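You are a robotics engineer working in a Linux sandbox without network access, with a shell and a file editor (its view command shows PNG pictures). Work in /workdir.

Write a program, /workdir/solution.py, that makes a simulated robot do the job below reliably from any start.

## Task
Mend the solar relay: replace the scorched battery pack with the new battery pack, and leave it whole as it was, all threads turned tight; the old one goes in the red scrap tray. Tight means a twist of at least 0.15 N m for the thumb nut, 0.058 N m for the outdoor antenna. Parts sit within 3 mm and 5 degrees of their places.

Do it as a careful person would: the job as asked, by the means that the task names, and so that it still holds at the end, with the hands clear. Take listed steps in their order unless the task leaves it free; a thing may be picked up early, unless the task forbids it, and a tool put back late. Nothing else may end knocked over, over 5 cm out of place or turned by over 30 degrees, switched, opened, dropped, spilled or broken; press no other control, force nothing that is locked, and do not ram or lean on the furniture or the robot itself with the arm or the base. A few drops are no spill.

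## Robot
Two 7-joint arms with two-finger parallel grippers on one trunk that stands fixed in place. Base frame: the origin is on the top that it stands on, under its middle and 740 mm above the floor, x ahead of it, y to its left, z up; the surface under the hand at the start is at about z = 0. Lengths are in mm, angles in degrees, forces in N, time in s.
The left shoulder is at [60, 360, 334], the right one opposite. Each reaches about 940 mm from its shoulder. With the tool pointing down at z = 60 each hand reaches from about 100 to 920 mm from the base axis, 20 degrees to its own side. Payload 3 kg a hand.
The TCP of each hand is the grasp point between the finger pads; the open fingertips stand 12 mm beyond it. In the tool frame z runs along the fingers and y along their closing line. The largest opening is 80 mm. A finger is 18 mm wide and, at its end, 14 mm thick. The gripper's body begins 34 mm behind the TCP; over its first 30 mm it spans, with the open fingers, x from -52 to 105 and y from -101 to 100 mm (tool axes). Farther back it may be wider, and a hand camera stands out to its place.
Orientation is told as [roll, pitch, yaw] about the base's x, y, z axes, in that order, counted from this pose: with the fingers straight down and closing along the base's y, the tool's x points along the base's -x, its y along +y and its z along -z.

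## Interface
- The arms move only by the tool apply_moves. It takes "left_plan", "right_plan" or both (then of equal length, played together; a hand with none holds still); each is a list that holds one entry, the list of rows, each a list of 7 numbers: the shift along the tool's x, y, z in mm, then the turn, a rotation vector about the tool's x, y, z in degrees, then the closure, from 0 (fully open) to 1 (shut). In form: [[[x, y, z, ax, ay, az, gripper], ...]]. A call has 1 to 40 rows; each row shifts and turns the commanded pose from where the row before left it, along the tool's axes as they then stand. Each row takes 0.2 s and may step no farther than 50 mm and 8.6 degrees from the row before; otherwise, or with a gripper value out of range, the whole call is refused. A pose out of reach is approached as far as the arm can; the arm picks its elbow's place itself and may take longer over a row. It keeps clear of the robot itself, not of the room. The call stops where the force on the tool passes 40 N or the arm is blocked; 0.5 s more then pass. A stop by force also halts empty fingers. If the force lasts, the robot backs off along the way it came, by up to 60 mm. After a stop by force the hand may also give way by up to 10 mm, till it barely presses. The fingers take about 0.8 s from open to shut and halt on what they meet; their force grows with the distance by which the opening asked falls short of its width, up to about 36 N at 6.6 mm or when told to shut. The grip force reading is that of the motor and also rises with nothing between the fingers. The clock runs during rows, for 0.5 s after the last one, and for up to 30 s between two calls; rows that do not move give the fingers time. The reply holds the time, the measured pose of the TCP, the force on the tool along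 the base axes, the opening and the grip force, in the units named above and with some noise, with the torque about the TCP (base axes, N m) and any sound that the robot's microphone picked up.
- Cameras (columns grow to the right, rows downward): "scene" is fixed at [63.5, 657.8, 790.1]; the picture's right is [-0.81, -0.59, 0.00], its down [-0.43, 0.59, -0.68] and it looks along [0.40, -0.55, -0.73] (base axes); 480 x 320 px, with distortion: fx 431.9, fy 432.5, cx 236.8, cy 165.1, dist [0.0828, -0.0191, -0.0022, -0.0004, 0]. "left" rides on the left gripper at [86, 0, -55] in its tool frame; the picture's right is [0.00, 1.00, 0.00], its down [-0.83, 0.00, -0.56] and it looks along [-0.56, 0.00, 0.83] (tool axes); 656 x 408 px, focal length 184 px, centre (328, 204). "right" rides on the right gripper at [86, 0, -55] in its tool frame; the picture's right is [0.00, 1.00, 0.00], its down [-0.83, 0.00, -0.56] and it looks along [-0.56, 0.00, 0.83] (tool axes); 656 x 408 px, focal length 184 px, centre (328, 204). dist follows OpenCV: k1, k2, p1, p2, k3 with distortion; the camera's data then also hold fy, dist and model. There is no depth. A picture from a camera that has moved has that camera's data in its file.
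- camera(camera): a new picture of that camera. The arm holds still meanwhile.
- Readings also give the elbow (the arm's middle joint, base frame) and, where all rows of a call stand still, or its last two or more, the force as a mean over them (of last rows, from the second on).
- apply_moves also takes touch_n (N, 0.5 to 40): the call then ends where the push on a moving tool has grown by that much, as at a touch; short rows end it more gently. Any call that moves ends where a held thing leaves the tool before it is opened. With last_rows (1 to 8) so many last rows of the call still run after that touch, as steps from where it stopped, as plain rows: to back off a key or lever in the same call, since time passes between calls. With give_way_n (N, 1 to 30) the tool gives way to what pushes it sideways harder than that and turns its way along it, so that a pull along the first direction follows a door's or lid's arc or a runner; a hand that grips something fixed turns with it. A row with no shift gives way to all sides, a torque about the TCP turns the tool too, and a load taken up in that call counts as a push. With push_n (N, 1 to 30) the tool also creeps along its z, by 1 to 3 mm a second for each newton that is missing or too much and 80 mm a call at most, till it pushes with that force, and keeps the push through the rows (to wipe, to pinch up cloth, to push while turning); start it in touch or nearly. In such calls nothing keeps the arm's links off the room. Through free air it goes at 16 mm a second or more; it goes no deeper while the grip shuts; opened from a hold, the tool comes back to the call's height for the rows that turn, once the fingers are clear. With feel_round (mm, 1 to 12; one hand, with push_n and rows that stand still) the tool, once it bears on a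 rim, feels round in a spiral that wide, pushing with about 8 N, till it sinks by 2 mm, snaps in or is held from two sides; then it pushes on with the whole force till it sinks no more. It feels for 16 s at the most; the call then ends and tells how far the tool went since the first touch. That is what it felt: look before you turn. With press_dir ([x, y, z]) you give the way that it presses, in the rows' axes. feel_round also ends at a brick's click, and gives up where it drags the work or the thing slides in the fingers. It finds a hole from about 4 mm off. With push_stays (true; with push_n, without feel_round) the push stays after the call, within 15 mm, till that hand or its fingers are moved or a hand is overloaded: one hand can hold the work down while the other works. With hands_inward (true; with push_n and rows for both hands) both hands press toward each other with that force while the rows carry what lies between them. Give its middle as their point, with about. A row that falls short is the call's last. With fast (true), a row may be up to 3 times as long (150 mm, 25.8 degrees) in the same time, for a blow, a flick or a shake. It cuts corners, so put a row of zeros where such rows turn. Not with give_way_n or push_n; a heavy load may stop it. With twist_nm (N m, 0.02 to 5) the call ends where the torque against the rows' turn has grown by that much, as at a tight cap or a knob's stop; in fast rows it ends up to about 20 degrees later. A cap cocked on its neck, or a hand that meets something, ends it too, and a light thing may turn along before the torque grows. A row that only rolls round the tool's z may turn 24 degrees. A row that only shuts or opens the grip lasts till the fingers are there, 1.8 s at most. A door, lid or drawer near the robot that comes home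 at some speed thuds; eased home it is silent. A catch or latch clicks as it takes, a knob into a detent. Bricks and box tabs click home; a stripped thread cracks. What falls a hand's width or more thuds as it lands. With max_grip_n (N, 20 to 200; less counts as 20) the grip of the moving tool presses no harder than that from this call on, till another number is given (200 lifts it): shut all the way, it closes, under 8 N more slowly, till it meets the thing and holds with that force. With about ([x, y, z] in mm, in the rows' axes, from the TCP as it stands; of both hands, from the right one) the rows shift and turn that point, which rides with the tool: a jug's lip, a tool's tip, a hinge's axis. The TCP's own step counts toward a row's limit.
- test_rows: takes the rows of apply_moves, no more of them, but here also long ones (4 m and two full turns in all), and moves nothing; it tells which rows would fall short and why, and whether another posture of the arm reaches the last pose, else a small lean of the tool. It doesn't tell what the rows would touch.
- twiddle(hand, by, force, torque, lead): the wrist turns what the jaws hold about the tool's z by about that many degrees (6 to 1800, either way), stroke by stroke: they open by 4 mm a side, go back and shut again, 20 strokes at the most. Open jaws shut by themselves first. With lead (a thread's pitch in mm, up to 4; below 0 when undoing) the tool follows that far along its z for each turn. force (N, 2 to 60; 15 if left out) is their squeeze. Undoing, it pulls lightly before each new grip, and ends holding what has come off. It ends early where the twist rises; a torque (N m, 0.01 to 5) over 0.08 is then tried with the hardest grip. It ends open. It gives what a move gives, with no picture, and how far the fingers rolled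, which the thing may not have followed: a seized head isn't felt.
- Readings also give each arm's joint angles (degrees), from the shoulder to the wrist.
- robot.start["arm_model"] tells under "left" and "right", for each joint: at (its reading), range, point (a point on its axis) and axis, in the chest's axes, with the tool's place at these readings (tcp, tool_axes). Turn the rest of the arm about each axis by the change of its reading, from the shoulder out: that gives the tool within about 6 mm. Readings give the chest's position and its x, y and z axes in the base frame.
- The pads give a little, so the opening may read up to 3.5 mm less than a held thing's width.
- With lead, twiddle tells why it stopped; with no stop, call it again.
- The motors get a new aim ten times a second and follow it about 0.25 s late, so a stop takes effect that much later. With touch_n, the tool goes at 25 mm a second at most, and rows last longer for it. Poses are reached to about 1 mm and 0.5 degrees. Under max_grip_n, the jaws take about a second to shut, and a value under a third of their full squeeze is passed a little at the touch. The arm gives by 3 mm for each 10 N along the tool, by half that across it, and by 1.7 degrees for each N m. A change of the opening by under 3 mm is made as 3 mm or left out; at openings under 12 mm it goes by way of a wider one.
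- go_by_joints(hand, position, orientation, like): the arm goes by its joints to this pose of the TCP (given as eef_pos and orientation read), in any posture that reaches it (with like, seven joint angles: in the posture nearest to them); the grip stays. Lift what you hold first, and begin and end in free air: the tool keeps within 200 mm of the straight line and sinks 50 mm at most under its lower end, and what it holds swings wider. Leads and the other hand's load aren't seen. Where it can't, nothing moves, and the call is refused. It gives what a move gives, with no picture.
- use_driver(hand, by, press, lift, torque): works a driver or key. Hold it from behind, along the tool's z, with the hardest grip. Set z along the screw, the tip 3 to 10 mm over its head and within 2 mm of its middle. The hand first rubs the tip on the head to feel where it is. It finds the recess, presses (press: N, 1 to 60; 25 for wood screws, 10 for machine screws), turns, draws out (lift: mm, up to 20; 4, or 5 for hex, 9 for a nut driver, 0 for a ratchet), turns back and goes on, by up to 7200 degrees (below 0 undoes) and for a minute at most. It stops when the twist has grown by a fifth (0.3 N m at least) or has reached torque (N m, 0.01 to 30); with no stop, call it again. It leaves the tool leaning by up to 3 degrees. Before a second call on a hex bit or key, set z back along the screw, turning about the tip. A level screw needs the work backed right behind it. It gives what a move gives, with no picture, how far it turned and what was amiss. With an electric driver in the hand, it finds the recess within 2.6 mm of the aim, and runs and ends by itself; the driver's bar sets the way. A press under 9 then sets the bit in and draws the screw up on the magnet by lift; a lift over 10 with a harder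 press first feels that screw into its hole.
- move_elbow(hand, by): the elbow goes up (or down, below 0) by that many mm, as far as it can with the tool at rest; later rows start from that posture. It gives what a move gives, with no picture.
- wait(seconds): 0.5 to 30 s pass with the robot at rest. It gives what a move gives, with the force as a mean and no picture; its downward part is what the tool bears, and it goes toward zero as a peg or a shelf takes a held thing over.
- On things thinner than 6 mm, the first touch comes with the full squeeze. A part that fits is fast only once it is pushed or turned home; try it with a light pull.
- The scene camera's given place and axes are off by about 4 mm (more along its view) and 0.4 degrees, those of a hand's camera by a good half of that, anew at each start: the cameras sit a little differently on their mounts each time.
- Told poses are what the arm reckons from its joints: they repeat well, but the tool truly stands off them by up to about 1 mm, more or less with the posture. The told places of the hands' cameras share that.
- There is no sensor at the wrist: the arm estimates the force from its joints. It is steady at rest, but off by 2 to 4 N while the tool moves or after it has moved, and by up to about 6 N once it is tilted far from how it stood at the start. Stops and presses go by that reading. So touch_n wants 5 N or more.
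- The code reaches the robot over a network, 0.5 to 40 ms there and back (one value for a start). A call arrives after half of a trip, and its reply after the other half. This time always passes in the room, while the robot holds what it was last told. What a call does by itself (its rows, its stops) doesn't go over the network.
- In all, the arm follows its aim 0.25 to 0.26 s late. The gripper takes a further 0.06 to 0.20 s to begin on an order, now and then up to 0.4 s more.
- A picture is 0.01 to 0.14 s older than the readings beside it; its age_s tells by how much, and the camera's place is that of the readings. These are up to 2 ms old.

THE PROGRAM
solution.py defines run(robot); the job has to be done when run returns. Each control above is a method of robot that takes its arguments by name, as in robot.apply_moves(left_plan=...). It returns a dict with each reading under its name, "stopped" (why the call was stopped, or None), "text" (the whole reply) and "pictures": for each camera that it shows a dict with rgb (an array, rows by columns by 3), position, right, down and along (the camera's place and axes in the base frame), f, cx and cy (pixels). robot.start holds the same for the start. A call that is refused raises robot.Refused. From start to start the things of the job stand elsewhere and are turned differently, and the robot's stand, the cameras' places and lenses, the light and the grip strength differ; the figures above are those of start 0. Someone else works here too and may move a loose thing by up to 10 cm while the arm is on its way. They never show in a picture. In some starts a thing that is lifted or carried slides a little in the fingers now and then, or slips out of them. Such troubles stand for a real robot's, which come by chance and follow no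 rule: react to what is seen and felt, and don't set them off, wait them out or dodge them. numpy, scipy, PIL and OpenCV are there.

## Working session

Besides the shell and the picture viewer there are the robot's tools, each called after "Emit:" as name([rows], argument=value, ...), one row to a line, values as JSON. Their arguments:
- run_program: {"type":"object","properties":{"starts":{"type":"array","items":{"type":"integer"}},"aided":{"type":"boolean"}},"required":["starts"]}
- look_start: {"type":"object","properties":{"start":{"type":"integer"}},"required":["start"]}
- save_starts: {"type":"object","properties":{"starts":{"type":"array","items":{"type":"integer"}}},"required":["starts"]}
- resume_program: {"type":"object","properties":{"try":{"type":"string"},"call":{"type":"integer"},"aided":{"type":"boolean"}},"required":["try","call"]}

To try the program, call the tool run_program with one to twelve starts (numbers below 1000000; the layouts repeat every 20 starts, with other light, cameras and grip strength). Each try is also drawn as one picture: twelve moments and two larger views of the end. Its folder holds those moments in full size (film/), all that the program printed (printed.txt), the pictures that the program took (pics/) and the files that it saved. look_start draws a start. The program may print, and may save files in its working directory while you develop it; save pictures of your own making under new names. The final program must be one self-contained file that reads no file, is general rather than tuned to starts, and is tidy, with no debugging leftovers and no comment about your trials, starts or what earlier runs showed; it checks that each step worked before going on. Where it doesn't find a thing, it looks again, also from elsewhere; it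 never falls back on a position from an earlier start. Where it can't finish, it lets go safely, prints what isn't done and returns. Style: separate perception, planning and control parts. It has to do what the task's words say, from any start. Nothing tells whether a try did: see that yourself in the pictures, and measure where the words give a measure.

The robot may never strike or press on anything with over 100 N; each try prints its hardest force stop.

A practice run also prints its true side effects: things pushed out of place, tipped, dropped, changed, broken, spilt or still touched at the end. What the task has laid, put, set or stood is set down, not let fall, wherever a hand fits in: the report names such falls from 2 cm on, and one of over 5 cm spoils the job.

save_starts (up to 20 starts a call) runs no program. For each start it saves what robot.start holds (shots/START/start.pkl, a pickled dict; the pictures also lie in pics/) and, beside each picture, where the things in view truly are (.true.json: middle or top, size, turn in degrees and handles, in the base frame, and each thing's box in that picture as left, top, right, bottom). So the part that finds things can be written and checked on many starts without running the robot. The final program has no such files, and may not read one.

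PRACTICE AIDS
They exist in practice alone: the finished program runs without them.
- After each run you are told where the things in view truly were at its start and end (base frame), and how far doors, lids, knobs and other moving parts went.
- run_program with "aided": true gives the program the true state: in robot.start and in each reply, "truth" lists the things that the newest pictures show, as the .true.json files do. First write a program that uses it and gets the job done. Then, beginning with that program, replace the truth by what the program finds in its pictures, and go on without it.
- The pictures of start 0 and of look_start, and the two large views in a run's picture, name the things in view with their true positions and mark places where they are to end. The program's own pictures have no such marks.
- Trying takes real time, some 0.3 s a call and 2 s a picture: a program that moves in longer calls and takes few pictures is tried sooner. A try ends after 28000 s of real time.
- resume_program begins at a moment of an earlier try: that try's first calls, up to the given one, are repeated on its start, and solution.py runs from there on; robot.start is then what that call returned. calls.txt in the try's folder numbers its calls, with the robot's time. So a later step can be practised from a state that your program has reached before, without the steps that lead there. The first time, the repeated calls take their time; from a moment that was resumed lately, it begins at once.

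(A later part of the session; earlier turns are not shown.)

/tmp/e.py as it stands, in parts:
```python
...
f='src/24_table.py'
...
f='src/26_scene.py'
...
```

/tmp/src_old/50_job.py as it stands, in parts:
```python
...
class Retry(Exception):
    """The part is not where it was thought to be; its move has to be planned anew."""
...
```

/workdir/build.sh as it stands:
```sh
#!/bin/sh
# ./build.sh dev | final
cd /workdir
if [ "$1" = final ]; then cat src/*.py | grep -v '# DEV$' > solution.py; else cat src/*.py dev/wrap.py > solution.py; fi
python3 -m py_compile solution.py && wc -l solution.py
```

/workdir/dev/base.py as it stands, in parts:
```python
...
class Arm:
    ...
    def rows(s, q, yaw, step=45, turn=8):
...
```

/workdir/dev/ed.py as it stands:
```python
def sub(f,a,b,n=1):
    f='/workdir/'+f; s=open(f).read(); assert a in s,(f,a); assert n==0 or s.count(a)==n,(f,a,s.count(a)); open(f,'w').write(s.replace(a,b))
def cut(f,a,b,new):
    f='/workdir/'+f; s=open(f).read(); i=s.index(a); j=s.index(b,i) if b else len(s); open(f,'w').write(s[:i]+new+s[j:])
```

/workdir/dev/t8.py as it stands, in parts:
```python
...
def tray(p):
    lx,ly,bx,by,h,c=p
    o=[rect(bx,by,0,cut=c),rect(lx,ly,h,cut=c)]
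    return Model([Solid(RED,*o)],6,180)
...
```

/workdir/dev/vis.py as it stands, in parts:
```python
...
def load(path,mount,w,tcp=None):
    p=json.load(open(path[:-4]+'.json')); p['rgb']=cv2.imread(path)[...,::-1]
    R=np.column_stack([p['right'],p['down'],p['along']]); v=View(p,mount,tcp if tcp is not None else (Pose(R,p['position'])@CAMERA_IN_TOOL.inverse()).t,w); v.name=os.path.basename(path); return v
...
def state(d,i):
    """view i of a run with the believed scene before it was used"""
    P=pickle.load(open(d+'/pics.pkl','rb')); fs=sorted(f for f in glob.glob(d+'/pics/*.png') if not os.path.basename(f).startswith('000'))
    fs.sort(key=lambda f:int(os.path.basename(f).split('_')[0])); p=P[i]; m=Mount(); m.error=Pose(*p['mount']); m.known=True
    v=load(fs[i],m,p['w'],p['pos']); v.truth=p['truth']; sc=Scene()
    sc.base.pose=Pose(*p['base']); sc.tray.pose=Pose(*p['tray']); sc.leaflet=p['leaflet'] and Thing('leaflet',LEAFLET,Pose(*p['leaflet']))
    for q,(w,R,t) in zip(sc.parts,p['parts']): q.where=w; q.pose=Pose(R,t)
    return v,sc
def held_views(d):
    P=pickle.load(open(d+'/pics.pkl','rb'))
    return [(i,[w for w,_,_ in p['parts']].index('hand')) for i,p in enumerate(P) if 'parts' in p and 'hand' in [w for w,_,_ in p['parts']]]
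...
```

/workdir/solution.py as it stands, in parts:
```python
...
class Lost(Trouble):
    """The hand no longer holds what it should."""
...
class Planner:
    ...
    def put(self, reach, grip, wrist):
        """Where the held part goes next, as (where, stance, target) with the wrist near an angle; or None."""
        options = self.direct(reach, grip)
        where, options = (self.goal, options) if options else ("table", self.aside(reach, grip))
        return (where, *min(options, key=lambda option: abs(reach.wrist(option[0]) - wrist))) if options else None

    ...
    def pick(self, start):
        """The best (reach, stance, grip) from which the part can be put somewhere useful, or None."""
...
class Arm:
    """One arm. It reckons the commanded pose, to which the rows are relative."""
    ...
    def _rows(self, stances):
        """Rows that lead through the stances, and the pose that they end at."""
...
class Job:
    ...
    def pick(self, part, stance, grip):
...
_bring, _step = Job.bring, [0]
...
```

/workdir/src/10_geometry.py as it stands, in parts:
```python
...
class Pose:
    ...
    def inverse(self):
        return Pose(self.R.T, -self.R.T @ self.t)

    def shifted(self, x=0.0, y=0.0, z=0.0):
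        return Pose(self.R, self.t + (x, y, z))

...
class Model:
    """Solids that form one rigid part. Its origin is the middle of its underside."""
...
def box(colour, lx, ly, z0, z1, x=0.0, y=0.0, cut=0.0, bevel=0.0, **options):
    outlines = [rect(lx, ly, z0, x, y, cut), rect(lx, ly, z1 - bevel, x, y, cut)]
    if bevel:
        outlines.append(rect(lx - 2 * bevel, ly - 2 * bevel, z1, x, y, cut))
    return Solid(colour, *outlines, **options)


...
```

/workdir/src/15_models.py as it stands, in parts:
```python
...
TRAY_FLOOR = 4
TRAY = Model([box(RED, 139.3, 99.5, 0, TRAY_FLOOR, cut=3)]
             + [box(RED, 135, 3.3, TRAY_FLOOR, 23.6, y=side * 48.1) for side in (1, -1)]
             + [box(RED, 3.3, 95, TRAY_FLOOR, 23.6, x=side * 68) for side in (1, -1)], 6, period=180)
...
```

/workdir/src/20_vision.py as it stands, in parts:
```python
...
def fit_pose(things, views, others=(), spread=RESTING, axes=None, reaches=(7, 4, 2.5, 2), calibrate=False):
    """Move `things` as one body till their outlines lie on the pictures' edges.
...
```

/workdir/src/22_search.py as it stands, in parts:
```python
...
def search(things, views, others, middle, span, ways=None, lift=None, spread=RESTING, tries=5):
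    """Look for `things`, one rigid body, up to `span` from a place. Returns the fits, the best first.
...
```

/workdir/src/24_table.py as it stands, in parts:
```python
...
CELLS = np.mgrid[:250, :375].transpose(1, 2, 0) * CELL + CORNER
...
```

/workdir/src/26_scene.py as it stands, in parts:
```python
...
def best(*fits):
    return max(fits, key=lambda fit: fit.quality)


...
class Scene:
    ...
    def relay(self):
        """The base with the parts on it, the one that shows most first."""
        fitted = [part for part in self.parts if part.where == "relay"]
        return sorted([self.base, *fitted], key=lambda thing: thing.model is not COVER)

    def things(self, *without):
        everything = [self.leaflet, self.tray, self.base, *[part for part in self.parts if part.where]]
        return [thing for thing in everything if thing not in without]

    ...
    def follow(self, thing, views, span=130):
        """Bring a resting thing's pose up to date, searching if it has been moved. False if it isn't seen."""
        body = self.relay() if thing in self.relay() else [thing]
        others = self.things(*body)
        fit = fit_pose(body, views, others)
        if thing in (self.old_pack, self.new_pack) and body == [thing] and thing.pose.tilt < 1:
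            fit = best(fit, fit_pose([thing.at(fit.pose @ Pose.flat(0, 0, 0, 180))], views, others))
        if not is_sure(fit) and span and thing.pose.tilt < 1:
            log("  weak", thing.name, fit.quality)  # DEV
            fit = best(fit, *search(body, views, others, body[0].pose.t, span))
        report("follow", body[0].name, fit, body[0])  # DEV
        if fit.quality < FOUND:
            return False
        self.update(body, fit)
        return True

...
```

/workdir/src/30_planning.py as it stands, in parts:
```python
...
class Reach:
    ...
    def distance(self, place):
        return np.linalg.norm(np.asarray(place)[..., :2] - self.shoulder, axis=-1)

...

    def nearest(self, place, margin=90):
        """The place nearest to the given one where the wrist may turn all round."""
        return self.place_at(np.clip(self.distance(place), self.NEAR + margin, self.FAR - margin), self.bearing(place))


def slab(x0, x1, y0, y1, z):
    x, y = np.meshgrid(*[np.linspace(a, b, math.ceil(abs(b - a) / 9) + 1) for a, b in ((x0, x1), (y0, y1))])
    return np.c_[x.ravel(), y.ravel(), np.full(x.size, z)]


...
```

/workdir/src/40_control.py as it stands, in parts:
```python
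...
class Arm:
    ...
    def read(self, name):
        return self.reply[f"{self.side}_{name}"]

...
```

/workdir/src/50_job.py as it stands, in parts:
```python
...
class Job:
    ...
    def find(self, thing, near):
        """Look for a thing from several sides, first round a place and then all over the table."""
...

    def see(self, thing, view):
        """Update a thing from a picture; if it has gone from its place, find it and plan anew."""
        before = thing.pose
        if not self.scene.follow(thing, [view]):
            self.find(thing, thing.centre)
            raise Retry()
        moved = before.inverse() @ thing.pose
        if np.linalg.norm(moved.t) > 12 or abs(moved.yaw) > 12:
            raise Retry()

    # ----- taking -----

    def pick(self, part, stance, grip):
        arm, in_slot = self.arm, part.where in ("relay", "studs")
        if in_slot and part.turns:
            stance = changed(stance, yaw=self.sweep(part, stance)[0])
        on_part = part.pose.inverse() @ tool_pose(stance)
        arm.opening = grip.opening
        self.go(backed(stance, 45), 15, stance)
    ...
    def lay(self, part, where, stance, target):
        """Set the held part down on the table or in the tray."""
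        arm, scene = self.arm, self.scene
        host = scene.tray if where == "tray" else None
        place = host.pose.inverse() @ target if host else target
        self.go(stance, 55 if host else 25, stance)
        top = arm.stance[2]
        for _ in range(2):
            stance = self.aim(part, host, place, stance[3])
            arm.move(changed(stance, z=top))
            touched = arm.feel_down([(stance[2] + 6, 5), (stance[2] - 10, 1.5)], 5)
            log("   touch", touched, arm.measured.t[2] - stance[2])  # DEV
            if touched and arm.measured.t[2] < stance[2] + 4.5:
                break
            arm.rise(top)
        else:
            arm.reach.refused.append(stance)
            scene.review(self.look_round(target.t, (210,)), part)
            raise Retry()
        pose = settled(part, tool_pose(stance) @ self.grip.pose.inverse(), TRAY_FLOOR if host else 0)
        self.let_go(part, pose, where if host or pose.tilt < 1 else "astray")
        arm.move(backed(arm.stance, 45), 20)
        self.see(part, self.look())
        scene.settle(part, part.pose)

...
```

View /workdir/pics/m.png

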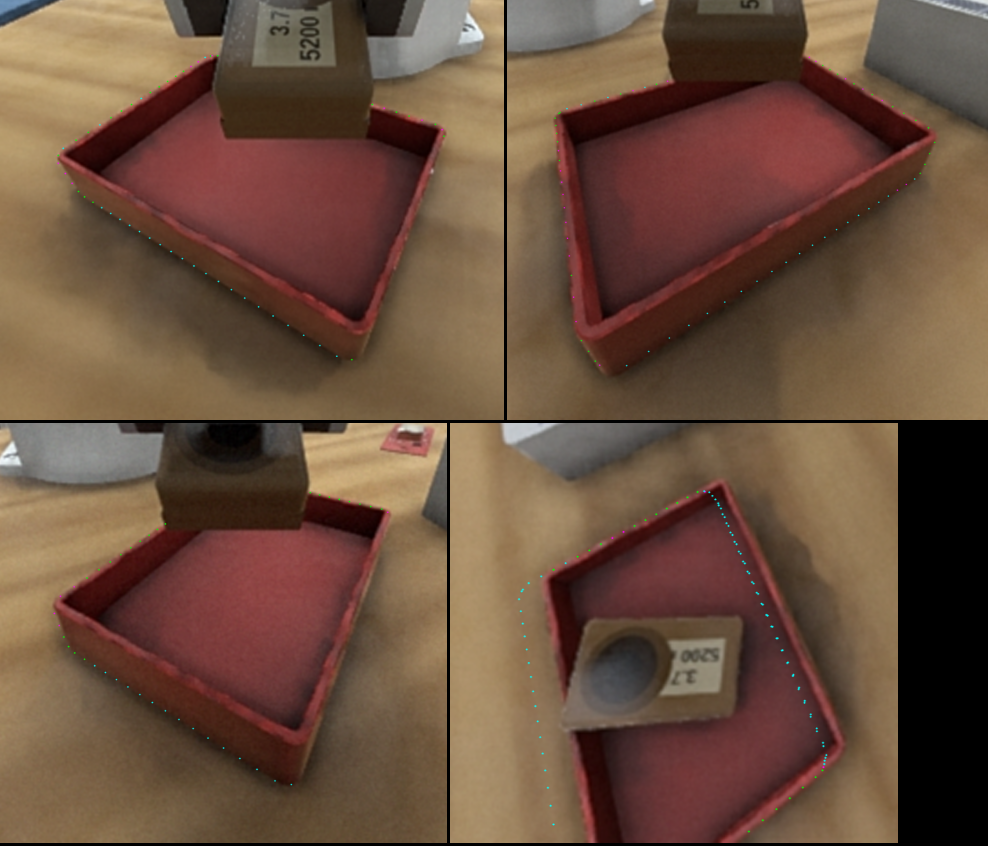

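```bash
cd /workdir && cat src/22_search.py | sed -n 1,135p; sed -n 75,160p src/10_geometry.py
```

```text
def resting(model, R):
    """The pose in which a model, turned by R, lies on the table with its middle over the origin."""
    corners = model.corners @ R.T
    middle = R @ model.centre
    return Pose(R, (-middle[0], -middle[1], -corners[:, 2].min()))


def probes(things):
    """Sample points for a quick test of a pose: places, normals, colour classes and weights.

    Points with a negative weight lie just outside the outline, where the main colour has to end.
    """
    random = np.random.default_rng(0)
    points, normals, colours = [], [], []
    solids = [(thing.pose, solid) for thing in things for solid in thing.model.solids]
    areas = [[np.linalg.norm(np.cross(f, np.roll(f, -1, 0)).sum(0)) for f in s.faces] for _, s in solids]
    density = 1500 / sum(map(sum, areas))
    for (pose, solid), sizes in zip(solids, areas):
        for index, (face, normal) in enumerate(zip(solid.faces, solid.normals @ pose.R.T)):
            if normal[2] > -0.3:
                n = random.poisson(sizes[index] * density * (0.4 + max(0, normal[2])))
                local = random.dirichlet(np.full(len(face), 1.5 / len(face)), n) @ face
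                local += 0.1 * (face.mean(0) - local)
                points.append(pose @ local)
                normals.append(np.tile(normal, (n, 1)))
                colours.append(solid.colour_at(local, np.full(n, index == 1)))
    points, normals, colours = np.vstack(points), np.vstack(normals), np.concatenate(colours)
    bare = colours < ANY
    for pose, solid in solids:
        bare &= ((pose.inverse() @ (points + 2 * normals)) @ solid.normals.T > solid.offsets).any(1)
    chosen, weights = [], []
    for colour in np.unique(colours[bare]):
        own = random.permutation(np.flatnonzero(bare & (colours == colour)))
        chosen += list(own[:24])
        weights += [len(own) ** 0.3 / len(own[:24])] * len(own[:24])
    body = things[0].pose @ things[0].model.corners
    angles = np.arange(12) * np.pi / 6
    outward = np.c_[np.cos(angles), np.sin(angles), np.zeros(12)]
    planes = ConvexHull(body[:, :2]).equations
    slope = outward[:, :2] @ planes[:, :2].T
    reach = np.where(slope > 1e-6, -planes[:, 2] / np.maximum(slope, 1e-6), np.inf).min(1)
    foot = outward * (reach + 4 + 0.06 * things[0].model.radius)[:, None]
    return (np.vstack([points[chosen], foot, foot + (0, 0, body[:, 2].max())]),
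            np.vstack([normals[chosen], outward, -outward]),
            np.r_[colours[chosen], np.full(24, things[0].model.colour)], np.r_[weights, np.full(24, -1.0)])


def usable_pixels(view, others, colour):
    """Mask of the pixels that show neither the hand nor a known thing that could be mistaken."""
    columns, rows = view.size // 4
    pixels = np.mgrid[:rows, :columns][::-1].reshape(2, -1).T * 4 + 1.5
    _, colours, owner = view.cast(pixels, others)
    printed = [i for i, thing in enumerate(others) if thing.model is LEAFLET]
    hidden = (colours == HAND) | (colours == colour) | np.isin(owner, printed)
    mask = cv2.erode((~hidden).reshape(rows, columns).astype(np.uint8), np.ones((2, 2), np.uint8))
    return cv2.resize(mask, tuple(int(n) for n in view.size), interpolation=cv2.INTER_NEAREST) > 0


def look_up(view, layer, points):
    """Values of a per-pixel layer where these points show; 0 outside the picture."""
    pixels = view.project(points)
    index = np.clip(np.rint(pixels), 0, view.size - 1).astype(int)
    return layer[index[..., 1], index[..., 0]] * view.contains(pixels)


def quick_scores(probe, places, yaw, views, masks):
    """How well the sample points match the pictures at each place, for one yaw."""
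    points, normals, colours, weights = probe
    R = turn([0, 0, yaw]).T
    points, normals = (places[:, None] + points @ R).astype(np.float32), normals @ R
    total, seen = np.zeros(len(places)), np.zeros(len(places))
    for view, mask in zip(views, masks):
        facing = ((view.camera.t - points) * normals).sum(-1) > 0
        valid = facing & look_up(view, mask, points)
        match = view.fit_at(colours, view.project(points)) * valid
        inner, outer = np.maximum(weights, 0), np.maximum(-weights, 0)
        share = (valid @ inner) / np.maximum(facing @ inner, 1e-6)
        score = match @ inner / np.maximum(valid @ inner, 1e-6) - 0.6 * (match @ outer) / np.maximum(valid @ outer, 1)
        total += score * share ** 2
        seen += share ** 2
    return total / (seen + 0.3)


def square(middle, span, step):
    """Places on the table round a middle."""
    grid = np.mgrid[-span:span:step, -span:span:step].reshape(2, -1).T + middle[:2]
    return np.c_[grid, np.zeros(len(grid))]


def search(things, views, others, middle, span, ways=None, lift=None, spread=RESTING, tries=5):
    """Look for `things`, one rigid body, up to `span` from a place. Returns the fits, the best first.

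    ways: poses in which it may lie, if not as now. lift: raises places on the table to where it may rest.
    """
    model = things[0].model
    step = max(3.5, model.radius / 10)
    grid = lift(square(middle, span, step)) if lift else square(middle, span, step)
    masks = [usable_pixels(view, others, model.colour) for view in views]
    blurred = [cv2.blur(view.fit[model.colour] * mask, (5, 5)) for view, mask in zip(views, masks)]
    guesses = []
    ways = ways or [Pose.flat(0, 0, things[0].pose.t[2])]
    for lying in ways:
        body = [t.at(lying @ things[0].pose.inverse() @ t.pose) for t in things]
        probe = probes(body)
        main = probe[0][(probe[2] == model.colour) & (probe[3] > 0)]
        spots = grid[:, None] + (main[:8] - main.mean(0)) * 0.3 + main.mean(0)
        hits = sum(look_up(view, layer, spots).mean(1) for view, layer in zip(views, blurred))
        chances = sum(look_up(view, mask, spots).mean(1) for view, mask in zip(views, masks))
        likely = np.argsort(-hits / (chances + 0.3))[:1200]
        places = grid[likely[(hits / (chances + 0.3))[likely] > 0.12]]
        if not len(places):
            continue
        period = model.period if abs(lying.R[2, 2]) > 0.99 else 360
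        yaws = np.arange(0, max(period, 1), 10)
        scores = np.array([quick_scores(probe, places, yaw, views, masks) for yaw in yaws])
        for _ in range(tries):
            i, j = np.unravel_index(scores.argmax(), scores.shape)
            close = places[j] + np.mgrid[-2:3, -2:3, :1].reshape(3, -1).T * step / 3
            fine = {yaw: quick_scores(probe, close, yaw, views, masks) for yaw in yaws[i] + np.arange(-6, 7, 3)}
            yaw = max(fine, key=lambda y: fine[y].max())
            place = Pose.flat(*close[fine[yaw].argmax()], yaw)
            guesses.append((fine[yaw].max(), [t.at(place @ t.pose) for t in body]))
            near = np.linalg.norm(places - places[j], axis=1) < 0.6 * model.radius
            scores[np.ix_(np.abs(wrap(yaws - yaws[i], period or 360)) < 45, near)] = -1
    guesses.sort(key=lambda guess: -guess[0])
    fits = [fit_pose(body, views, others, spread, reaches=(6, 4, 3, 2))
            for score, body in guesses[:tries + len(ways)] if score > 0.6 * guesses[0][0] > 0]
    return sorted(fits, key=lambda fit: -fit.quality)


        self.centre = self.corners.mean(0)
        self.radius = np.linalg.norm(self.corners - self.centre, axis=1).max()
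        n = len(outlines[0])
        self.faces = [outlines[0][::-1], outlines[-1]]
        for low, high in zip(outlines, outlines[1:]):
            self.faces += [np.array([low[i], low[(i + 1) % n], high[(i + 1) % n], high[i]]) for i in range(n)]
        self.normals = unit(np.array([np.cross(f[2] - f[0], f[1] - f[-1]) * -1 for f in self.faces]))
        self.offsets = np.array([f[0] @ m for f, m in zip(self.faces, self.normals)])

    def edges(self):
        """Each edge as its two ends and the normals of the faces that meet there."""
        n, levels, normals = len(self.outlines[0]), len(self.outlines), self.normals
        for k, outline in enumerate(self.outlines):
            for i in range(n):
                below = normals[0] if k == 0 else normals[2 + (k - 1) * n + i]
                above = normals[1] if k == levels - 1 else normals[2 + k * n + i]
                yield outline[i], outline[(i + 1) % n], below, above
                if k < levels - 1:
                    yield outline[i], self.outlines[k + 1][i], above, normals[2 + k * n + (i - 1) % n]
        for _, outline in self.marks:
            for a, b in zip(outline, np.roll(outline, -1, 0)):
                yield a, b, normals[1], -normals[1]

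    def colour_at(self, points, on_top):
        colours = np.full(len(points), self.colour)
        for colour, outline in self.marks:
            sides = np.roll(outline, -1, 0) - outline
            gap = points[:, None, :2] - outline[:, :2]
            inside = (sides[:, 0] * gap[..., 1] - sides[:, 1] * gap[..., 0] >= 0).all(1)
            colours[inside & on_top] = colour
        return colours

    def hit(self, origin, rays):
        """Where rays enter the body: distance (inf for a miss) and face."""
        slope = rays @ self.normals.T
        slope[np.abs(slope) < 1e-9] = 1e-9
        reach = (self.offsets - self.normals @ origin) / slope
        entering = np.where(slope < 0, reach, -np.inf)
        near, far = entering.max(1), np.where(slope > 0, reach, np.inf).min(1)
        return np.where((near < far) & (near > 0), near, np.inf), entering.argmax(1)


class Model:
    """Solids that form one rigid part. Its origin is the middle of its underside."""

    def __init__(self, solids, spacing=4.0, period=360.0):
        self.solids, self.period = solids, period
        self.colour = solids[0].colour
        self.corners = np.vstack([s.corners for s in solids])
        self.centre = (self.corners.min(0) + self.corners.max(0)) / 2
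        self.radius = np.linalg.norm(self.corners - self.centre, axis=1).max()
        self.height = self.corners[:, 2].max()
        rows = [(p, unit(b - a), n1, n2) for s in solids if s.traced for a, b, n1, n2 in s.edges()
                for p in along_edge(a, b, spacing)]
        self.points, self.tangents, self.left, self.right = np.array(rows).reshape(-1, 4, 3).transpose(1, 0, 2)


class Thing:
    """A model at a pose in the base frame."""

    def __init__(self, name, model, pose):
        self.name, self.model, self.pose = name, model, pose

    def at(self, pose):
        return Thing(self.name, self.model, pose)

    @property
    def centre(self):
        return self.pose @ self.model.centre


def box(colour, lx, ly, z0, z1, x=0.0, y=0.0, cut=0.0, bevel=0.0, **options):
    outlines = [rect(lx, ly, z0, x, y, cut), rect(lx, ly, z1 - bevel, x, y, cut)]
    if bevel:
        outlines.append(rect(lx - 2 * bevel, ly - 2 * bevel, z1, x, y, cut))
    return Solid(colour, *outlines, **options)


def rod(colour, profile, x=0.0, y=0.0, n=20, **options):
    """A round body from (radius, height) pairs."""
    return Solid(colour, *[ring(r, z, x, y, n) for r, z in profile], **options)
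```

```bash
cd /workdir && nproc && cat > /tmp/a.py <<'E'
exec(open('/workdir/dev/vis.py').read())
from multiprocessing import Pool
def log(*a): pass
def report(*a): pass
walls=[box(RED, 135, 3.3, TRAY_FLOOR, 23.6, y=side * 48.1) for side in (1, -1)]+[box(RED, 3.3, 95, TRAY_FLOOR, 23.6, x=side * 68) for side in (1, -1)]
B=Model([box(RED, 139.3, 99.5, 0, TRAY_FLOOR, cut=3,traced=False)]+walls,6,period=180)
def one(d):
    out=''
    for i,k in held_views(d):
        if k!=8: continue
        v,sc=state(d,i); tt=[t for t in v.truth if 'tray' in t['name']]
        if not tt: continue
        c=np.array(tt[0].get('top',tt[0].get('centre')))[:2]
        if np.linalg.norm(v.hand.pose.t[:2]-c)>60: continue
        out+=d[-3:]; p0=sc.tray.pose
        for M in (TRAY,B):
            sc.tray.model=M; sc.tray.pose=p0; o=sc.things(sc.tray); f=fit_pose([sc.tray],[v],o)
            out+=f' | q{f.quality:.2f} e{f.edges:.2f} n{f.count} err{np.linalg.norm(f.pose.t[:2]-c):.1f}'
            for sh in ((12,0),(0,-25),(-60,50)):
                sc.tray.pose=p0.shifted(*sh); f=fit_pose([sc.tray],[v],o); s=search([sc.tray],[v],o,sc.tray.pose.t,130)
                out+=f' ({f.quality:.2f}/{np.linalg.norm(f.pose.t[:2]-c):.0f} '+(f'{s[0].quality:.2f}/{np.linalg.norm(s[0].pose.t[:2]-c):.0f})' if s else '-)')
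        break
    return out
with Pool(4) as p:
    for o in p.map(one,sorted(glob.glob('runs/035_*'))+sorted(glob.glob('runs/033_*'))):
        if o: print(o)
E
OMP_NUM_THREADS=1 python3 /tmp/a.py
```

```text
2
205 | q0.86 e0.87 n62 err1.7 (0.00/26 0.18/23) (0.00/25 0.10/43) (0.00/81 0.18/23) | q0.93 e0.95 n44 err0.3 (0.00/26 0.04/63) (0.00/25 0.17/43) (0.00/85 0.05/57)
207 | q0.41 e0.49 n55 err0.9 (0.25/2 0.51/10) (0.03/25 0.51/10) (0.00/78 0.51/10) | q0.59 e0.71 n31 err0.9 (0.55/1 0.50/3) (0.08/25 0.58/1) (0.00/78 0.59/1)
209 | q0.60 e0.69 n54 err1.3 (0.30/10 0.08/23) (0.48/19 0.28/24) (0.00/78 0.29/24) | q0.84 e0.97 n36 err1.5 (0.02/14 0.44/11) (0.73/19 0.47/11) (0.00/78 0.45/10)
222 | q0.64 e0.72 n75 err0.6 (0.51/3 0.10/5) (0.01/28 0.25/1) (0.33/79 0.32/40) | q0.78 e0.88 n57 err1.1 (0.64/3 0.78/1) (0.01/25 0.78/1) (0.58/79 0.32/40)
223 | q0.84 e0.87 n60 err2.9 (0.05/10 0.27/26) (0.31/21 0.88/3) (0.02/62 0.16/53) | q0.87 e0.93 n44 err0.7 (0.02/12 0.20/25) (0.31/21 0.83/3) (0.00/64 0.16/53)
228 | q0.87 e0.89 n62 err1.8 (0.28/6 0.31/26) (0.32/25 0.79/2) (0.04/80 0.16/78) | q0.84 e0.86 n44 err0.8 (0.02/13 0.10/38) (0.32/25 0.89/1) (0.11/76 0.21/25)
230 | q0.83 e0.85 n62 err2.4 (0.75/0 0.32/26) (0.00/29 0.57/11) (0.02/83 0.31/26) | q0.88 e0.93 n45 err0.8 (0.91/0 0.81/3) (0.00/28 0.57/11) (0.01/79 0.29/28)
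231 | q0.77 e0.79 n61 err2.8 (0.04/19 0.14/30) (0.32/24 0.77/3) (0.00/77 0.12/20) | q0.84 e0.89 n44 err0.4 (0.02/29 0.04/60) (0.32/24 0.84/0) (0.00/79 0.04/60)
232 | q0.85 e0.87 n60 err1.7 (0.29/7 0.29/27) (0.34/25 0.29/27) (0.02/80 0.70/1) | q0.86 e0.91 n44 err0.5 (0.18/5 0.22/29) (0.34/25 0.20/24) (0.00/77 0.86/1)
233 | q0.88 e0.91 n58 err0.8 (0.21/12 0.91/1) (0.29/24 0.38/27) (0.01/72 0.38/27) | q0.88 e0.91 n58 err0.8 (0.21/12 0.91/1) (0.29/24 0.38/27) (0.02/72 0.38/27)
237 | q0.40 e0.48 n71 err1.2 (0.32/2 0.52/11) (0.07/26 0.49/11) (0.00/68 0.50/11) | q0.51 e0.62 n47 err1.2 (0.49/2 0.43/3) (0.12/28 0.55/1) (0.00/79 0.53/1)
238 | q0.46 e0.56 n41 err0.6 (0.13/4 0.46/1) (0.01/25 0.46/1) (0.06/65 0.46/1) | q0.75 e0.91 n23 err0.5 (0.46/3 0.78/1) (0.00/24 0.78/1) (0.03/77 0.75/1)
200 | q0.78 e0.81 n62 err2.4 (0.23/7 0.75/2) (0.32/25 0.75/2) (0.01/77 0.26/27) | q0.85 e0.91 n44 err0.2 (0.00/15 0.73/2) (0.32/25 0.85/0) (0.00/78 0.22/28)
201 | q0.84 e0.87 n60 err2.8 (0.26/9 0.29/26) (0.00/24 0.66/3) (0.04/73 0.29/26) | q0.84 e0.88 n42 err0.5 (0.02/10 0.74/8) (0.00/24 0.91/1) (0.01/78 0.18/25)
202 | q0.57 e0.64 n75 err0.7 (0.47/2 0.05/31) (0.01/14 0.17/17) (0.37/57 0.53/1) | q0.73 e0.82 n57 err0.7 (0.64/1 0.18/13) (0.09/8 0.38/16) (0.49/78 0.73/1)
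204 | q0.80 e0.85 n62 err1.4 (0.10/10 0.11/24) (0.32/26 0.40/1) (0.04/89 0.81/2) | q0.90 e0.98 n44 err0.8 (0.02/13 0.19/21) (0.32/26 0.82/2) (0.07/89 0.76/4)
205 | q0.86 e0.89 n62 err1.8 (0.78/0 0.86/2) (0.00/25 0.08/67) (0.00/82 0.17/23) | q0.90 e0.95 n44 err0.3 (0.90/0 0.80/2) (0.00/25 0.08/67) (0.00/78 0.08/67)
206 | q0.87 e0.89 n62 err2.9 (0.62/9 0.87/3) (0.00/25 0.87/3) (0.33/66 0.17/25) | q0.86 e0.89 n44 err1.2 (0.62/9 0.87/2) (0.00/25 0.87/1) (0.58/66 0.22/26)
208 | q0.85 e0.87 n62 err2.6 (0.26/7 0.66/0) (0.33/24 0.15/26) (0.02/85 0.28/26) | q0.89 e0.93 n44 err0.4 (0.04/11 0.86/2) (0.33/24 0.22/28) (0.07/79 0.22/28)
209 | q0.57 e0.67 n54 err1.4 (0.29/10 0.32/28) (0.48/16 0.27/18) (0.00/77 0.28/19) | q0.83 e0.97 n36 err1.4 (0.04/6 0.39/16) (0.73/16 0.39/18) (0.00/77 0.39/19)
213 | q0.86 e0.91 n53 err0.4 (0.25/8 0.86/0) (0.35/22 0.86/0) (0.00/81 0.88/0) | q0.86 e0.91 n53 err0.4 (0.25/8 0.86/0) (0.35/22 0.86/0) (0.00/81 0.88/0)
217 | q0.41 e0.51 n71 err0.8 (0.35/2 0.16/51) (0.06/29 0.50/11) (0.00/78 0.49/11) | q0.64 e0.79 n47 err0.8 (0.59/1 0.16/8) (0.09/25 0.44/9) (0.03/79 0.45/6)
```

```bash
cd /workdir && python3 - <<'E'
exec(open('dev/ed.py').read())
sub('src/15_models.py','0, TRAY_FLOOR, cut=3)]','0, TRAY_FLOOR, cut=3, traced=False)]')
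sub('src/26_scene.py','''            fit = best(fit, *search(body, views, others, body[0].pose.t, span))
''','''            found = best(fit, *search(body, views, others, body[0].pose.t, span))
            fit = found if found.quality > 1.3 * fit.quality else fit
''')
cut('src/50_job.py','    def see(self, thing, view):','    # ----- taking -----','''    def see(self, thing, view):
        """Update a thing from a picture; if it has gone from its place, find it and plan anew.

        A close picture shows too little of a large thing to tell where it has gone.
        """
        before = thing.pose
        seen = self.scene.follow(thing, [view])
        shift = before.inverse() @ thing.pose
        moved = np.linalg.norm(shift.t) > 12 or abs(shift.yaw) > 12
        if not seen or (moved and thing in (self.scene.tray, *self.scene.relay())):
            self.find(thing, thing.centre)
        if moved or not seen:
            raise Retry(f"the {thing.name} has been moved")

''')
sub('src/50_job.py','55 if host else 25','120 if host else 25')
E
awk '/===== 9 /{f=1} /===== 10 /{f=0} f' runs/035_start207/log.txt | grep -v -E "gap|keys|test $" | cut -c1-200 | sed -n '34,90p'
```

```text
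   way refused
#283 ap l 434.7 180.1 -125.1 199.9 | -0.2 0.1 -120.8 F -1.8 0.5 -0.5 T 0.1 w 45.5 J 5 -44
#284 pic 50
  locate old pack 0.22 [69.8, -518.1, 33.8] 90.0 free 0.01 89.16
   locate old pack q 0.38 e 0.61 n 57 moved [3.0, 13.9, 41.6] -13.4 tilt 157.3 ERR [2.5, 17.7, 12.4] -133.9 tilt 17
  settled astray [225.3, -341.2, 45.6] 157.28
   way refused
#286 ap l 462.5 180.1 -125.1 199.9 | -0.2 0.1 -120.8 F -1.8 0.4 -0.6 T 0.1 w 45.5 J 5 -44
   way refused
#288 ap l 463.6 180.0 -125.7 200.2 | 0.2 -0.2 -121.3 F -1.6 0.5 -0.2 T 0.17 w 45.5 J 5 -45
   way refused
#290 ap l 464.7 180.0 -125.7 200.2 | 0.2 -0.2 -121.3 F -1.5 0.6 -0.2 T 0.17 w 45.5 J 5 -45
#291 pic 51
  locate old pack 0.42 [224.1, -369.1, 4.0] 0.0 free 0.7 16.78
   locate old pack q 0.7 e 0.92 n 86 moved [-4.4, -12.1, -29.0] -21.7 tilt 16.8 ERR [0.5, 3.0, 2.2] 0.1 tilt 17
  settled astray [220.8, -353.2, 16.6] 16.78
RETRY old pack
  plan pick astray True [227.0, -350.4, 39.0, -161.6, -1.9, -16.7] 0 37.4
#293 ap l 469.8 239.5 -344.9 82.4 | 2.1 -16.7 -162.0 F -2.2 0.8 0.2 T 0.17 w 53.6 J 50 -74
#294 pic 52
   follow old pack q 0.4 e 0.59 n 132 moved [2.3, -1.6, -0.0] 0.1 tilt 16.8 ERR [2.7, 1.4, 2.2] 0.2 tilt 17
#295 ap l 470.8 241.3 -346.4 82.2 | 2.1 -16.7 -161.9 F -3.1 1.0 -0.1 T 0.12 w 53.6 J 50 -74
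#296 ap l 473.2 229.4 -351.5 39.2 | 2.1 -16.7 -162.0 F -1.9 -0.4 0.5 T 0.18 w 53.6 J 47 -74 touch=7
#297 ap l 474.3 229.5 -351.5 39.0 | 2.1 -16.7 -162.0 F -1.89 -0.4 0.59 T 0.19 w 37.4 J 47 -74
#298 ap l 475.9 228.6 -351.5 64.1 | 2.1 -16.7 -161.9 F -2.4 -0.4 -1.8 T -0.01 w 37.4 J 48 -74
  plan put tray [226.0, -351.1, 39.1, -133.1, -0.0, -24.0] 24.0
#299 mo l 476.9 228.8 -351.5 63.6 | 2.0 -16.6 -161.9 F -2.7 -0.4 -2.0 T 0.03 w 37.4 J 41 -78 by=200 left hand out of reach, approached as far as the arm can: row 1
#301 ap l 478.5 226.6 -351.0 97.1 | -0.1 -23.9 -133.2 F -3.5 -0.9 -0.7 T -0.01 w 37.4 J 40 -55
#302 pic 53
   held old pack q 0.54 e 0.67 n 108 moved [-2.7, -1.9, -1.9] -0.5 tilt 24.9 ERR [0.5, 1.1, -0.1] -0.1 tilt 25
   in hand [-2.1, -0.6, 26.4] [-0.1, -1.4, 0.9]
  weak tray 0.21
   follow tray q 0.41 e 0.51 n 68 moved [9.6, 0.9, -0.0] 9.9 tilt 0.0 ERR [0.3, 3.4, -0.0] -0.1 tilt 0
#303 ap l 479.7 237.7 -348.5 97.2 | 1.5 -23.0 -133.1 F -2.5 0.6 -1.0 T -0.01 w 37.4 J 39 -55
#304 ap l 483.6 237.8 -348.5 41.5 | 1.5 -23.0 -133.0 F -2.3 1.0 0.2 T 0.17 w 37.4 J 36 -55 touch=5 stopped in row 17 (left hand): TOUCH
   touch True 0.26
#305 ap l 485.0 237.8 -348.5 41.4 | 1.5 -23.0 -133.0 F -2.22 0.76 -0.47 T 0.17 w 45.1 J 36 -55
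#306 ap l 486.4 248.9 -334.4 83.3 | 1.5 -23.0 -133.1 F -2.1 0.4 -1.4 T 0.05 w 45.1 J 39 -56
#307 pic 54
   follow old pack q 0.65 e 0.79 n 120 moved [3.0, 2.6, 0.0] 0.3 tilt 0.0 ERR [-0.1, 1.5, 0.0] 0.2 tilt 0
  settled tray [234.9, -351.5, 4.0] 0.0
```

```bash
cd /workdir && python3 - <<'E'
exec(open('dev/ed.py').read())
cut('src/30_planning.py','    def nearest(self, place, margin=90):','def slab(','''    def nearest(self, place, margin=90):
        """The place nearest to the given one where the wrist may turn all round."""
        own, other = self.distance(CELLS), self.distance(CELLS * (1, -1))
        places = CELLS[(self.NEAR + margin < own) & (own < self.FAR - margin) & (other > self.OTHER_NEAR + margin)]
        return places[np.linalg.norm(places - place[:2], axis=1).argmin()]


''')
E
for f in runs/*/log.txt; do grep -H -B1 -A0 "left the tool" $f | grep "left the tool" | cut -c1-250; done | sed 's/runs.//; s/.log.txt//; s/F .* w / w /' ; ls runs | wc -l; grep -h "in hand" runs/03[35]*/log.txt | awk -F'[][,]' '{if (($6>3||$6<-3)&&0) print; if ($7>3||$7<-3||$8>3||$8<-3) print}' | head; grep -B1 "in hand" runs/03[35]*/log.txt | grep "held" | awk -F'[][,]' '{if ($2*$2+$3*$3+$4*$4>9) print}' | cut -c1-170
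```

```text
011_start0:go 281.9 [319.7, -80.2, 129.0] [0.0, 0.1, 14.9]  w 0.0 24.7 J7 -7.4 heard: thud stopped in row 1 (right hand): the held thing left the tool; the commanded pose is now the measured one
013_start0:go 355.3 [381.3, -26.3, 104.9] [0.5, 0.1, 11.3]  w 0.0 18.2 J7 -4.8 stopped in row 3 (right hand): the held thing left the tool; the commanded pose is now the measured one
026_start1:#271 ap r 396.9 264.7 96.9 77.8 | -0.5 -0.1 70.1  w 0.0 J 16 stopped in row 6 (right hand): the held thing left the tool; the commanded pose is now the measured one
030_start15:#176 ap r 295.5 318.0 29.7 158.4 | 0.0 -0.2 10.5  w 0.0 J 5 47 stopped in row 8 (right hand): the held thing left the tool; the commanded pose is now the measured one
033_start205:#173 ap r 280.4 333.8 184.7 159.5 | -0.1 -0.1 135.3  w 0.0 J 27 -61 stopped in row 8 (right hand): the held thing left the tool; the commanded pose is now the measured one
033_start205:#567 ap r 886.3 330.6 185.6 48.0 | -0.2 0.7 -134.7  w 0.0 J 34 -136 touch=6 stopped in row 17 (right hand): the held thing left the tool; the commanded pose is now the measured one
033_start209:#392 ap l 608.9 184.8 -45.8 54.5 | 0.1 0.0 -154.4  w 0.0 J 33 -54 stopped in row 5 (left hand): the held thing left the tool; the commanded pose is now the measured one
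035_start209:#180 ap l 298.0 208.8 -122.3 158.4 | 0.3 0.1 146.5  w 0.0 J 6 -140 stopped in row 8 (left hand): the held thing left the tool; the commanded pose is now the measured one
035_start223:#345 ap r 481.3 313.2 119.2 47.2 | -0.1 0.0 64.7  w 0.0 J 18 12 stopped in row 6 (right hand): the held thing left the tool; the commanded pose is now the measured one
90
   in hand [-6.0, 0.5, 20.5] [90.0, 0.4, 35.8]
   in hand [3.2, 0.1, 17.8] [-0.2, 0.1, -18.2]
   in hand [2.8, 0.3, 21.7] [-0.1, 0.0, -17.9]
runs/033_start200/log.txt-   held board q 0.89 e 0.94 n 85 moved [-1.3, -0.3, -4.7] 0.0 tilt 0.2 ERR [-0.1, 0.2, -0.1] -0.2 tilt 1
runs/033_start201/log.txt-   held cover q 0.82 e 0.89 n 170 moved [-0.1, -0.2, -4.8] -0.3 tilt 0.2 ERR [-0.4, 0.5, -0.2] 0.1 tilt 0
runs/033_start204/log.txt-   held old pack q 0.44 e 0.9 n 58 moved [0.1, -0.9, -4.6] -0.0 tilt 0.7 ERR [-0.8, -1.6, 0.9] -0.0 tilt 0
runs/033_start204/log.txt-   held cover q 0.77 e 0.82 n 174 moved [0.1, -0.1, -6.0] 0.0 tilt 0.2 ERR [-0.5, -0.9, 0.3] 0.0 tilt 0
runs/033_start205/log.txt-   held old pack q 0.55 e 0.88 n 58 moved [0.4, -1.0, -4.1] -0.2 tilt 0.9 ERR [0.4, -0.3, 0.8] -0.2 tilt 1
runs/033_start205/log.txt-   held new pack q 0.54 e 0.74 n 117 moved [-0.3, -0.2, -4.1] -0.0 tilt 0.8 ERR [-0.8, 0.6, -0.4] -0.4 tilt 0
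runs/033_start205/log.txt-   held new pack q 0.54 e 0.78 n 116 moved [-0.5, -0.0, -3.2] 0.2 tilt 0.1 ERR [-1.0, -0.3, -0.5] 0.2 tilt 0
runs/033_start206/log.txt-   held thumb nut q 0.68 e 0.82 n 22 moved [0.0, -0.1, -3.6] -0.0 tilt 0.3 ERR [0.3, 0.1, -0.6] - tilt 0
runs/033_start207/log.txt-   held old pack q 0.21 e 0.32 n 59 moved [0.3, -0.3, -3.7] -0.1 tilt 3.0 ERR [-0.2, 0.4, -0.9] -0.4 tilt 0
runs/033_start209/log.txt-   held new pack q 0.82 e 0.95 n 116 moved [-2.0, -2.8, -0.7] -0.2 tilt 0.1 ERR [-0.6, -1.1, -0.6] -0.1 tilt 0
runs/033_start209/log.txt-   held new pack q 0.8 e 0.93 n 115 moved [1.6, 2.6, -0.5] 0.2 tilt 0.5 ERR [-0.7, -0.3, -0.5] 0.0 tilt 0
runs/035_start207/log.txt-   held old pack q 0.54 e 0.67 n 108 moved [-2.7, -1.9, -1.9] -0.5 tilt 24.9 ERR [0.5, 1.1, -0.1] -0.1 tilt 25
runs/035_start207/log.txt-   held new pack q 0.88 e 0.96 n 117 moved [0.2, 0.4, -3.7] 0.1 tilt 1.1 ERR [-0.3, 1.0, -0.3] 0.5 tilt 1
runs/035_start207/log.txt-   held cover q 0.85 e 0.92 n 155 moved [-0.2, -0.1, -5.7] -0.0 tilt 0.6 ERR [0.8, 0.1, -0.1] 0.4 tilt 0
runs/035_start209/log.txt-   held new pack q 0.85 e 0.96 n 115 moved [-0.4, 0.1, -3.4] -0.1 tilt 1.0 ERR [-0.9, -0.7, 0.3] 0.3 tilt 1
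runs/035_start209/log.txt-   held new pack q 0.84 e 0.96 n 116 moved [-0.2, -0.1, -6.3] -0.1 tilt 1.4 ERR [-0.7, -0.8, -0.1] 0.1 tilt 2
runs/035_start209/log.txt-   held thumb nut q 0.89 e 1.0 n 22 moved [-0.2, -0.2, -3.8] 0.0 tilt 0.1 ERR [-0.3, -0.7, 0.1] - tilt 0
runs/035_start230/log.txt-   held cover q 0.85 e 0.9 n 179 moved [0.2, 0.3, -6.6] 0.0 tilt 0.3 ERR [0.5, 0.3, 0.4] 0.1 tilt 0
runs/035_start232/log.txt-   held cover q 0.85 e 0.91 n 181 moved [-0.8, 0.6, -4.3] 0.0 tilt 0.2 ERR [0.1, 0.4, 0.5] -0.1 tilt 0
runs/035_start238/log.txt-   held board q 0.9 e 0.94 n 83 moved [-0.3, -0.4, -3.9] 0.5 tilt 0.8 ERR [-0.3, -0.1, -0.8] 0.1 tilt 1
```

```bash
cd /workdir && cat > dev/x_drop.py <<'E'

import random as _rd
DROP_P, DROP_STEPS, DROP_ROWS = 0.3, None, (3, 16)
_drop = dict(left=None, step=0, job=None, rng=None)
_take_up, _play = Job.take_up, Arm.play
def _taken(job, part, grip):
    _drop['job'] = job
    if _drop['rng'] is None: _drop['rng'] = _rd.Random(str(PROXY.start['right_eef_pos']) + str(PROXY.start['left_eef_pos']) + SALT)
    _drop['left'] = None
    if _drop['step'] != _step[0]:
        _drop['step'] = _step[0]
        if (_step[0] in DROP_STEPS) if DROP_STEPS else _drop['rng'].random() < DROP_P:
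            _drop['left'] = _drop['rng'].randint(*DROP_ROWS)
    _take_up(job, part, grip)
def _played(arm, stances, **g):
    job = _drop['job']
    if job and job.load and _drop['left'] is not None and not g:
        k = _drop['left']
        if k < len(stances):
            _drop['left'] = None
            part = stances[:k + 3]
            rows, arm.commanded = arm._rows(part); arm.stance = np.array(part[-1], float)
            for r in rows[k:]: r[6] = max(0, 1 - (arm.width + 8) / 80)
            rows += [[0] * 6 + [rows[-1][6]]] * 3
            arm.reply = arm.robot.apply_moves(**{f'{arm.side}_plan': [rows]})
            log('DROP', job.load.name, 'from', part[k][:3])
            raise Lost()
        _drop['left'] -= len(stances)
    return _play(arm, stances, **g)
Job.take_up, Arm.play = _taken, _played
SALT = ''
E
cat > dev/drops.sh <<'E'
#!/bin/sh
# steps with a drop, condensed
for d in "$@"; do echo "--- $d"; awk '/^=====/{s=$2;p=0} /^DROP|^LOST/{if(!p)printf "\nS%s ",s;p=1} p&&/^DROP/{printf "%s ",$0} p&&/^   locate/{sub(/.* q /,"q");sub(/ e .*\] -?[0-9.]+ tilt/," t");printf "{%s} ",$0} p&&/settled/{printf "%s ",$2} p&&/plan pick/{printf "pick(c%s) ",$(NF-1)} p&&/plan put/{printf "put(%s t%d) ",$3,$NF} p&&/^(RETRY|LOST|BLOCKED|NOT SEATED|== make)|pick (blocked|missed)/{printf "%s ",($1=="pick"?$2:$1)} /TROUBLE|Error/{printf "\n!! S%s %s",s,$0}END{print ""}' $d/log.txt | grep -v '^$' | cut -c1-${W:-420}; done
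E
chmod +x dev/drops.sh; ./build.sh dev; cat dev/x_drop.py >> solution.py
```

```text
2040 solution.py
```

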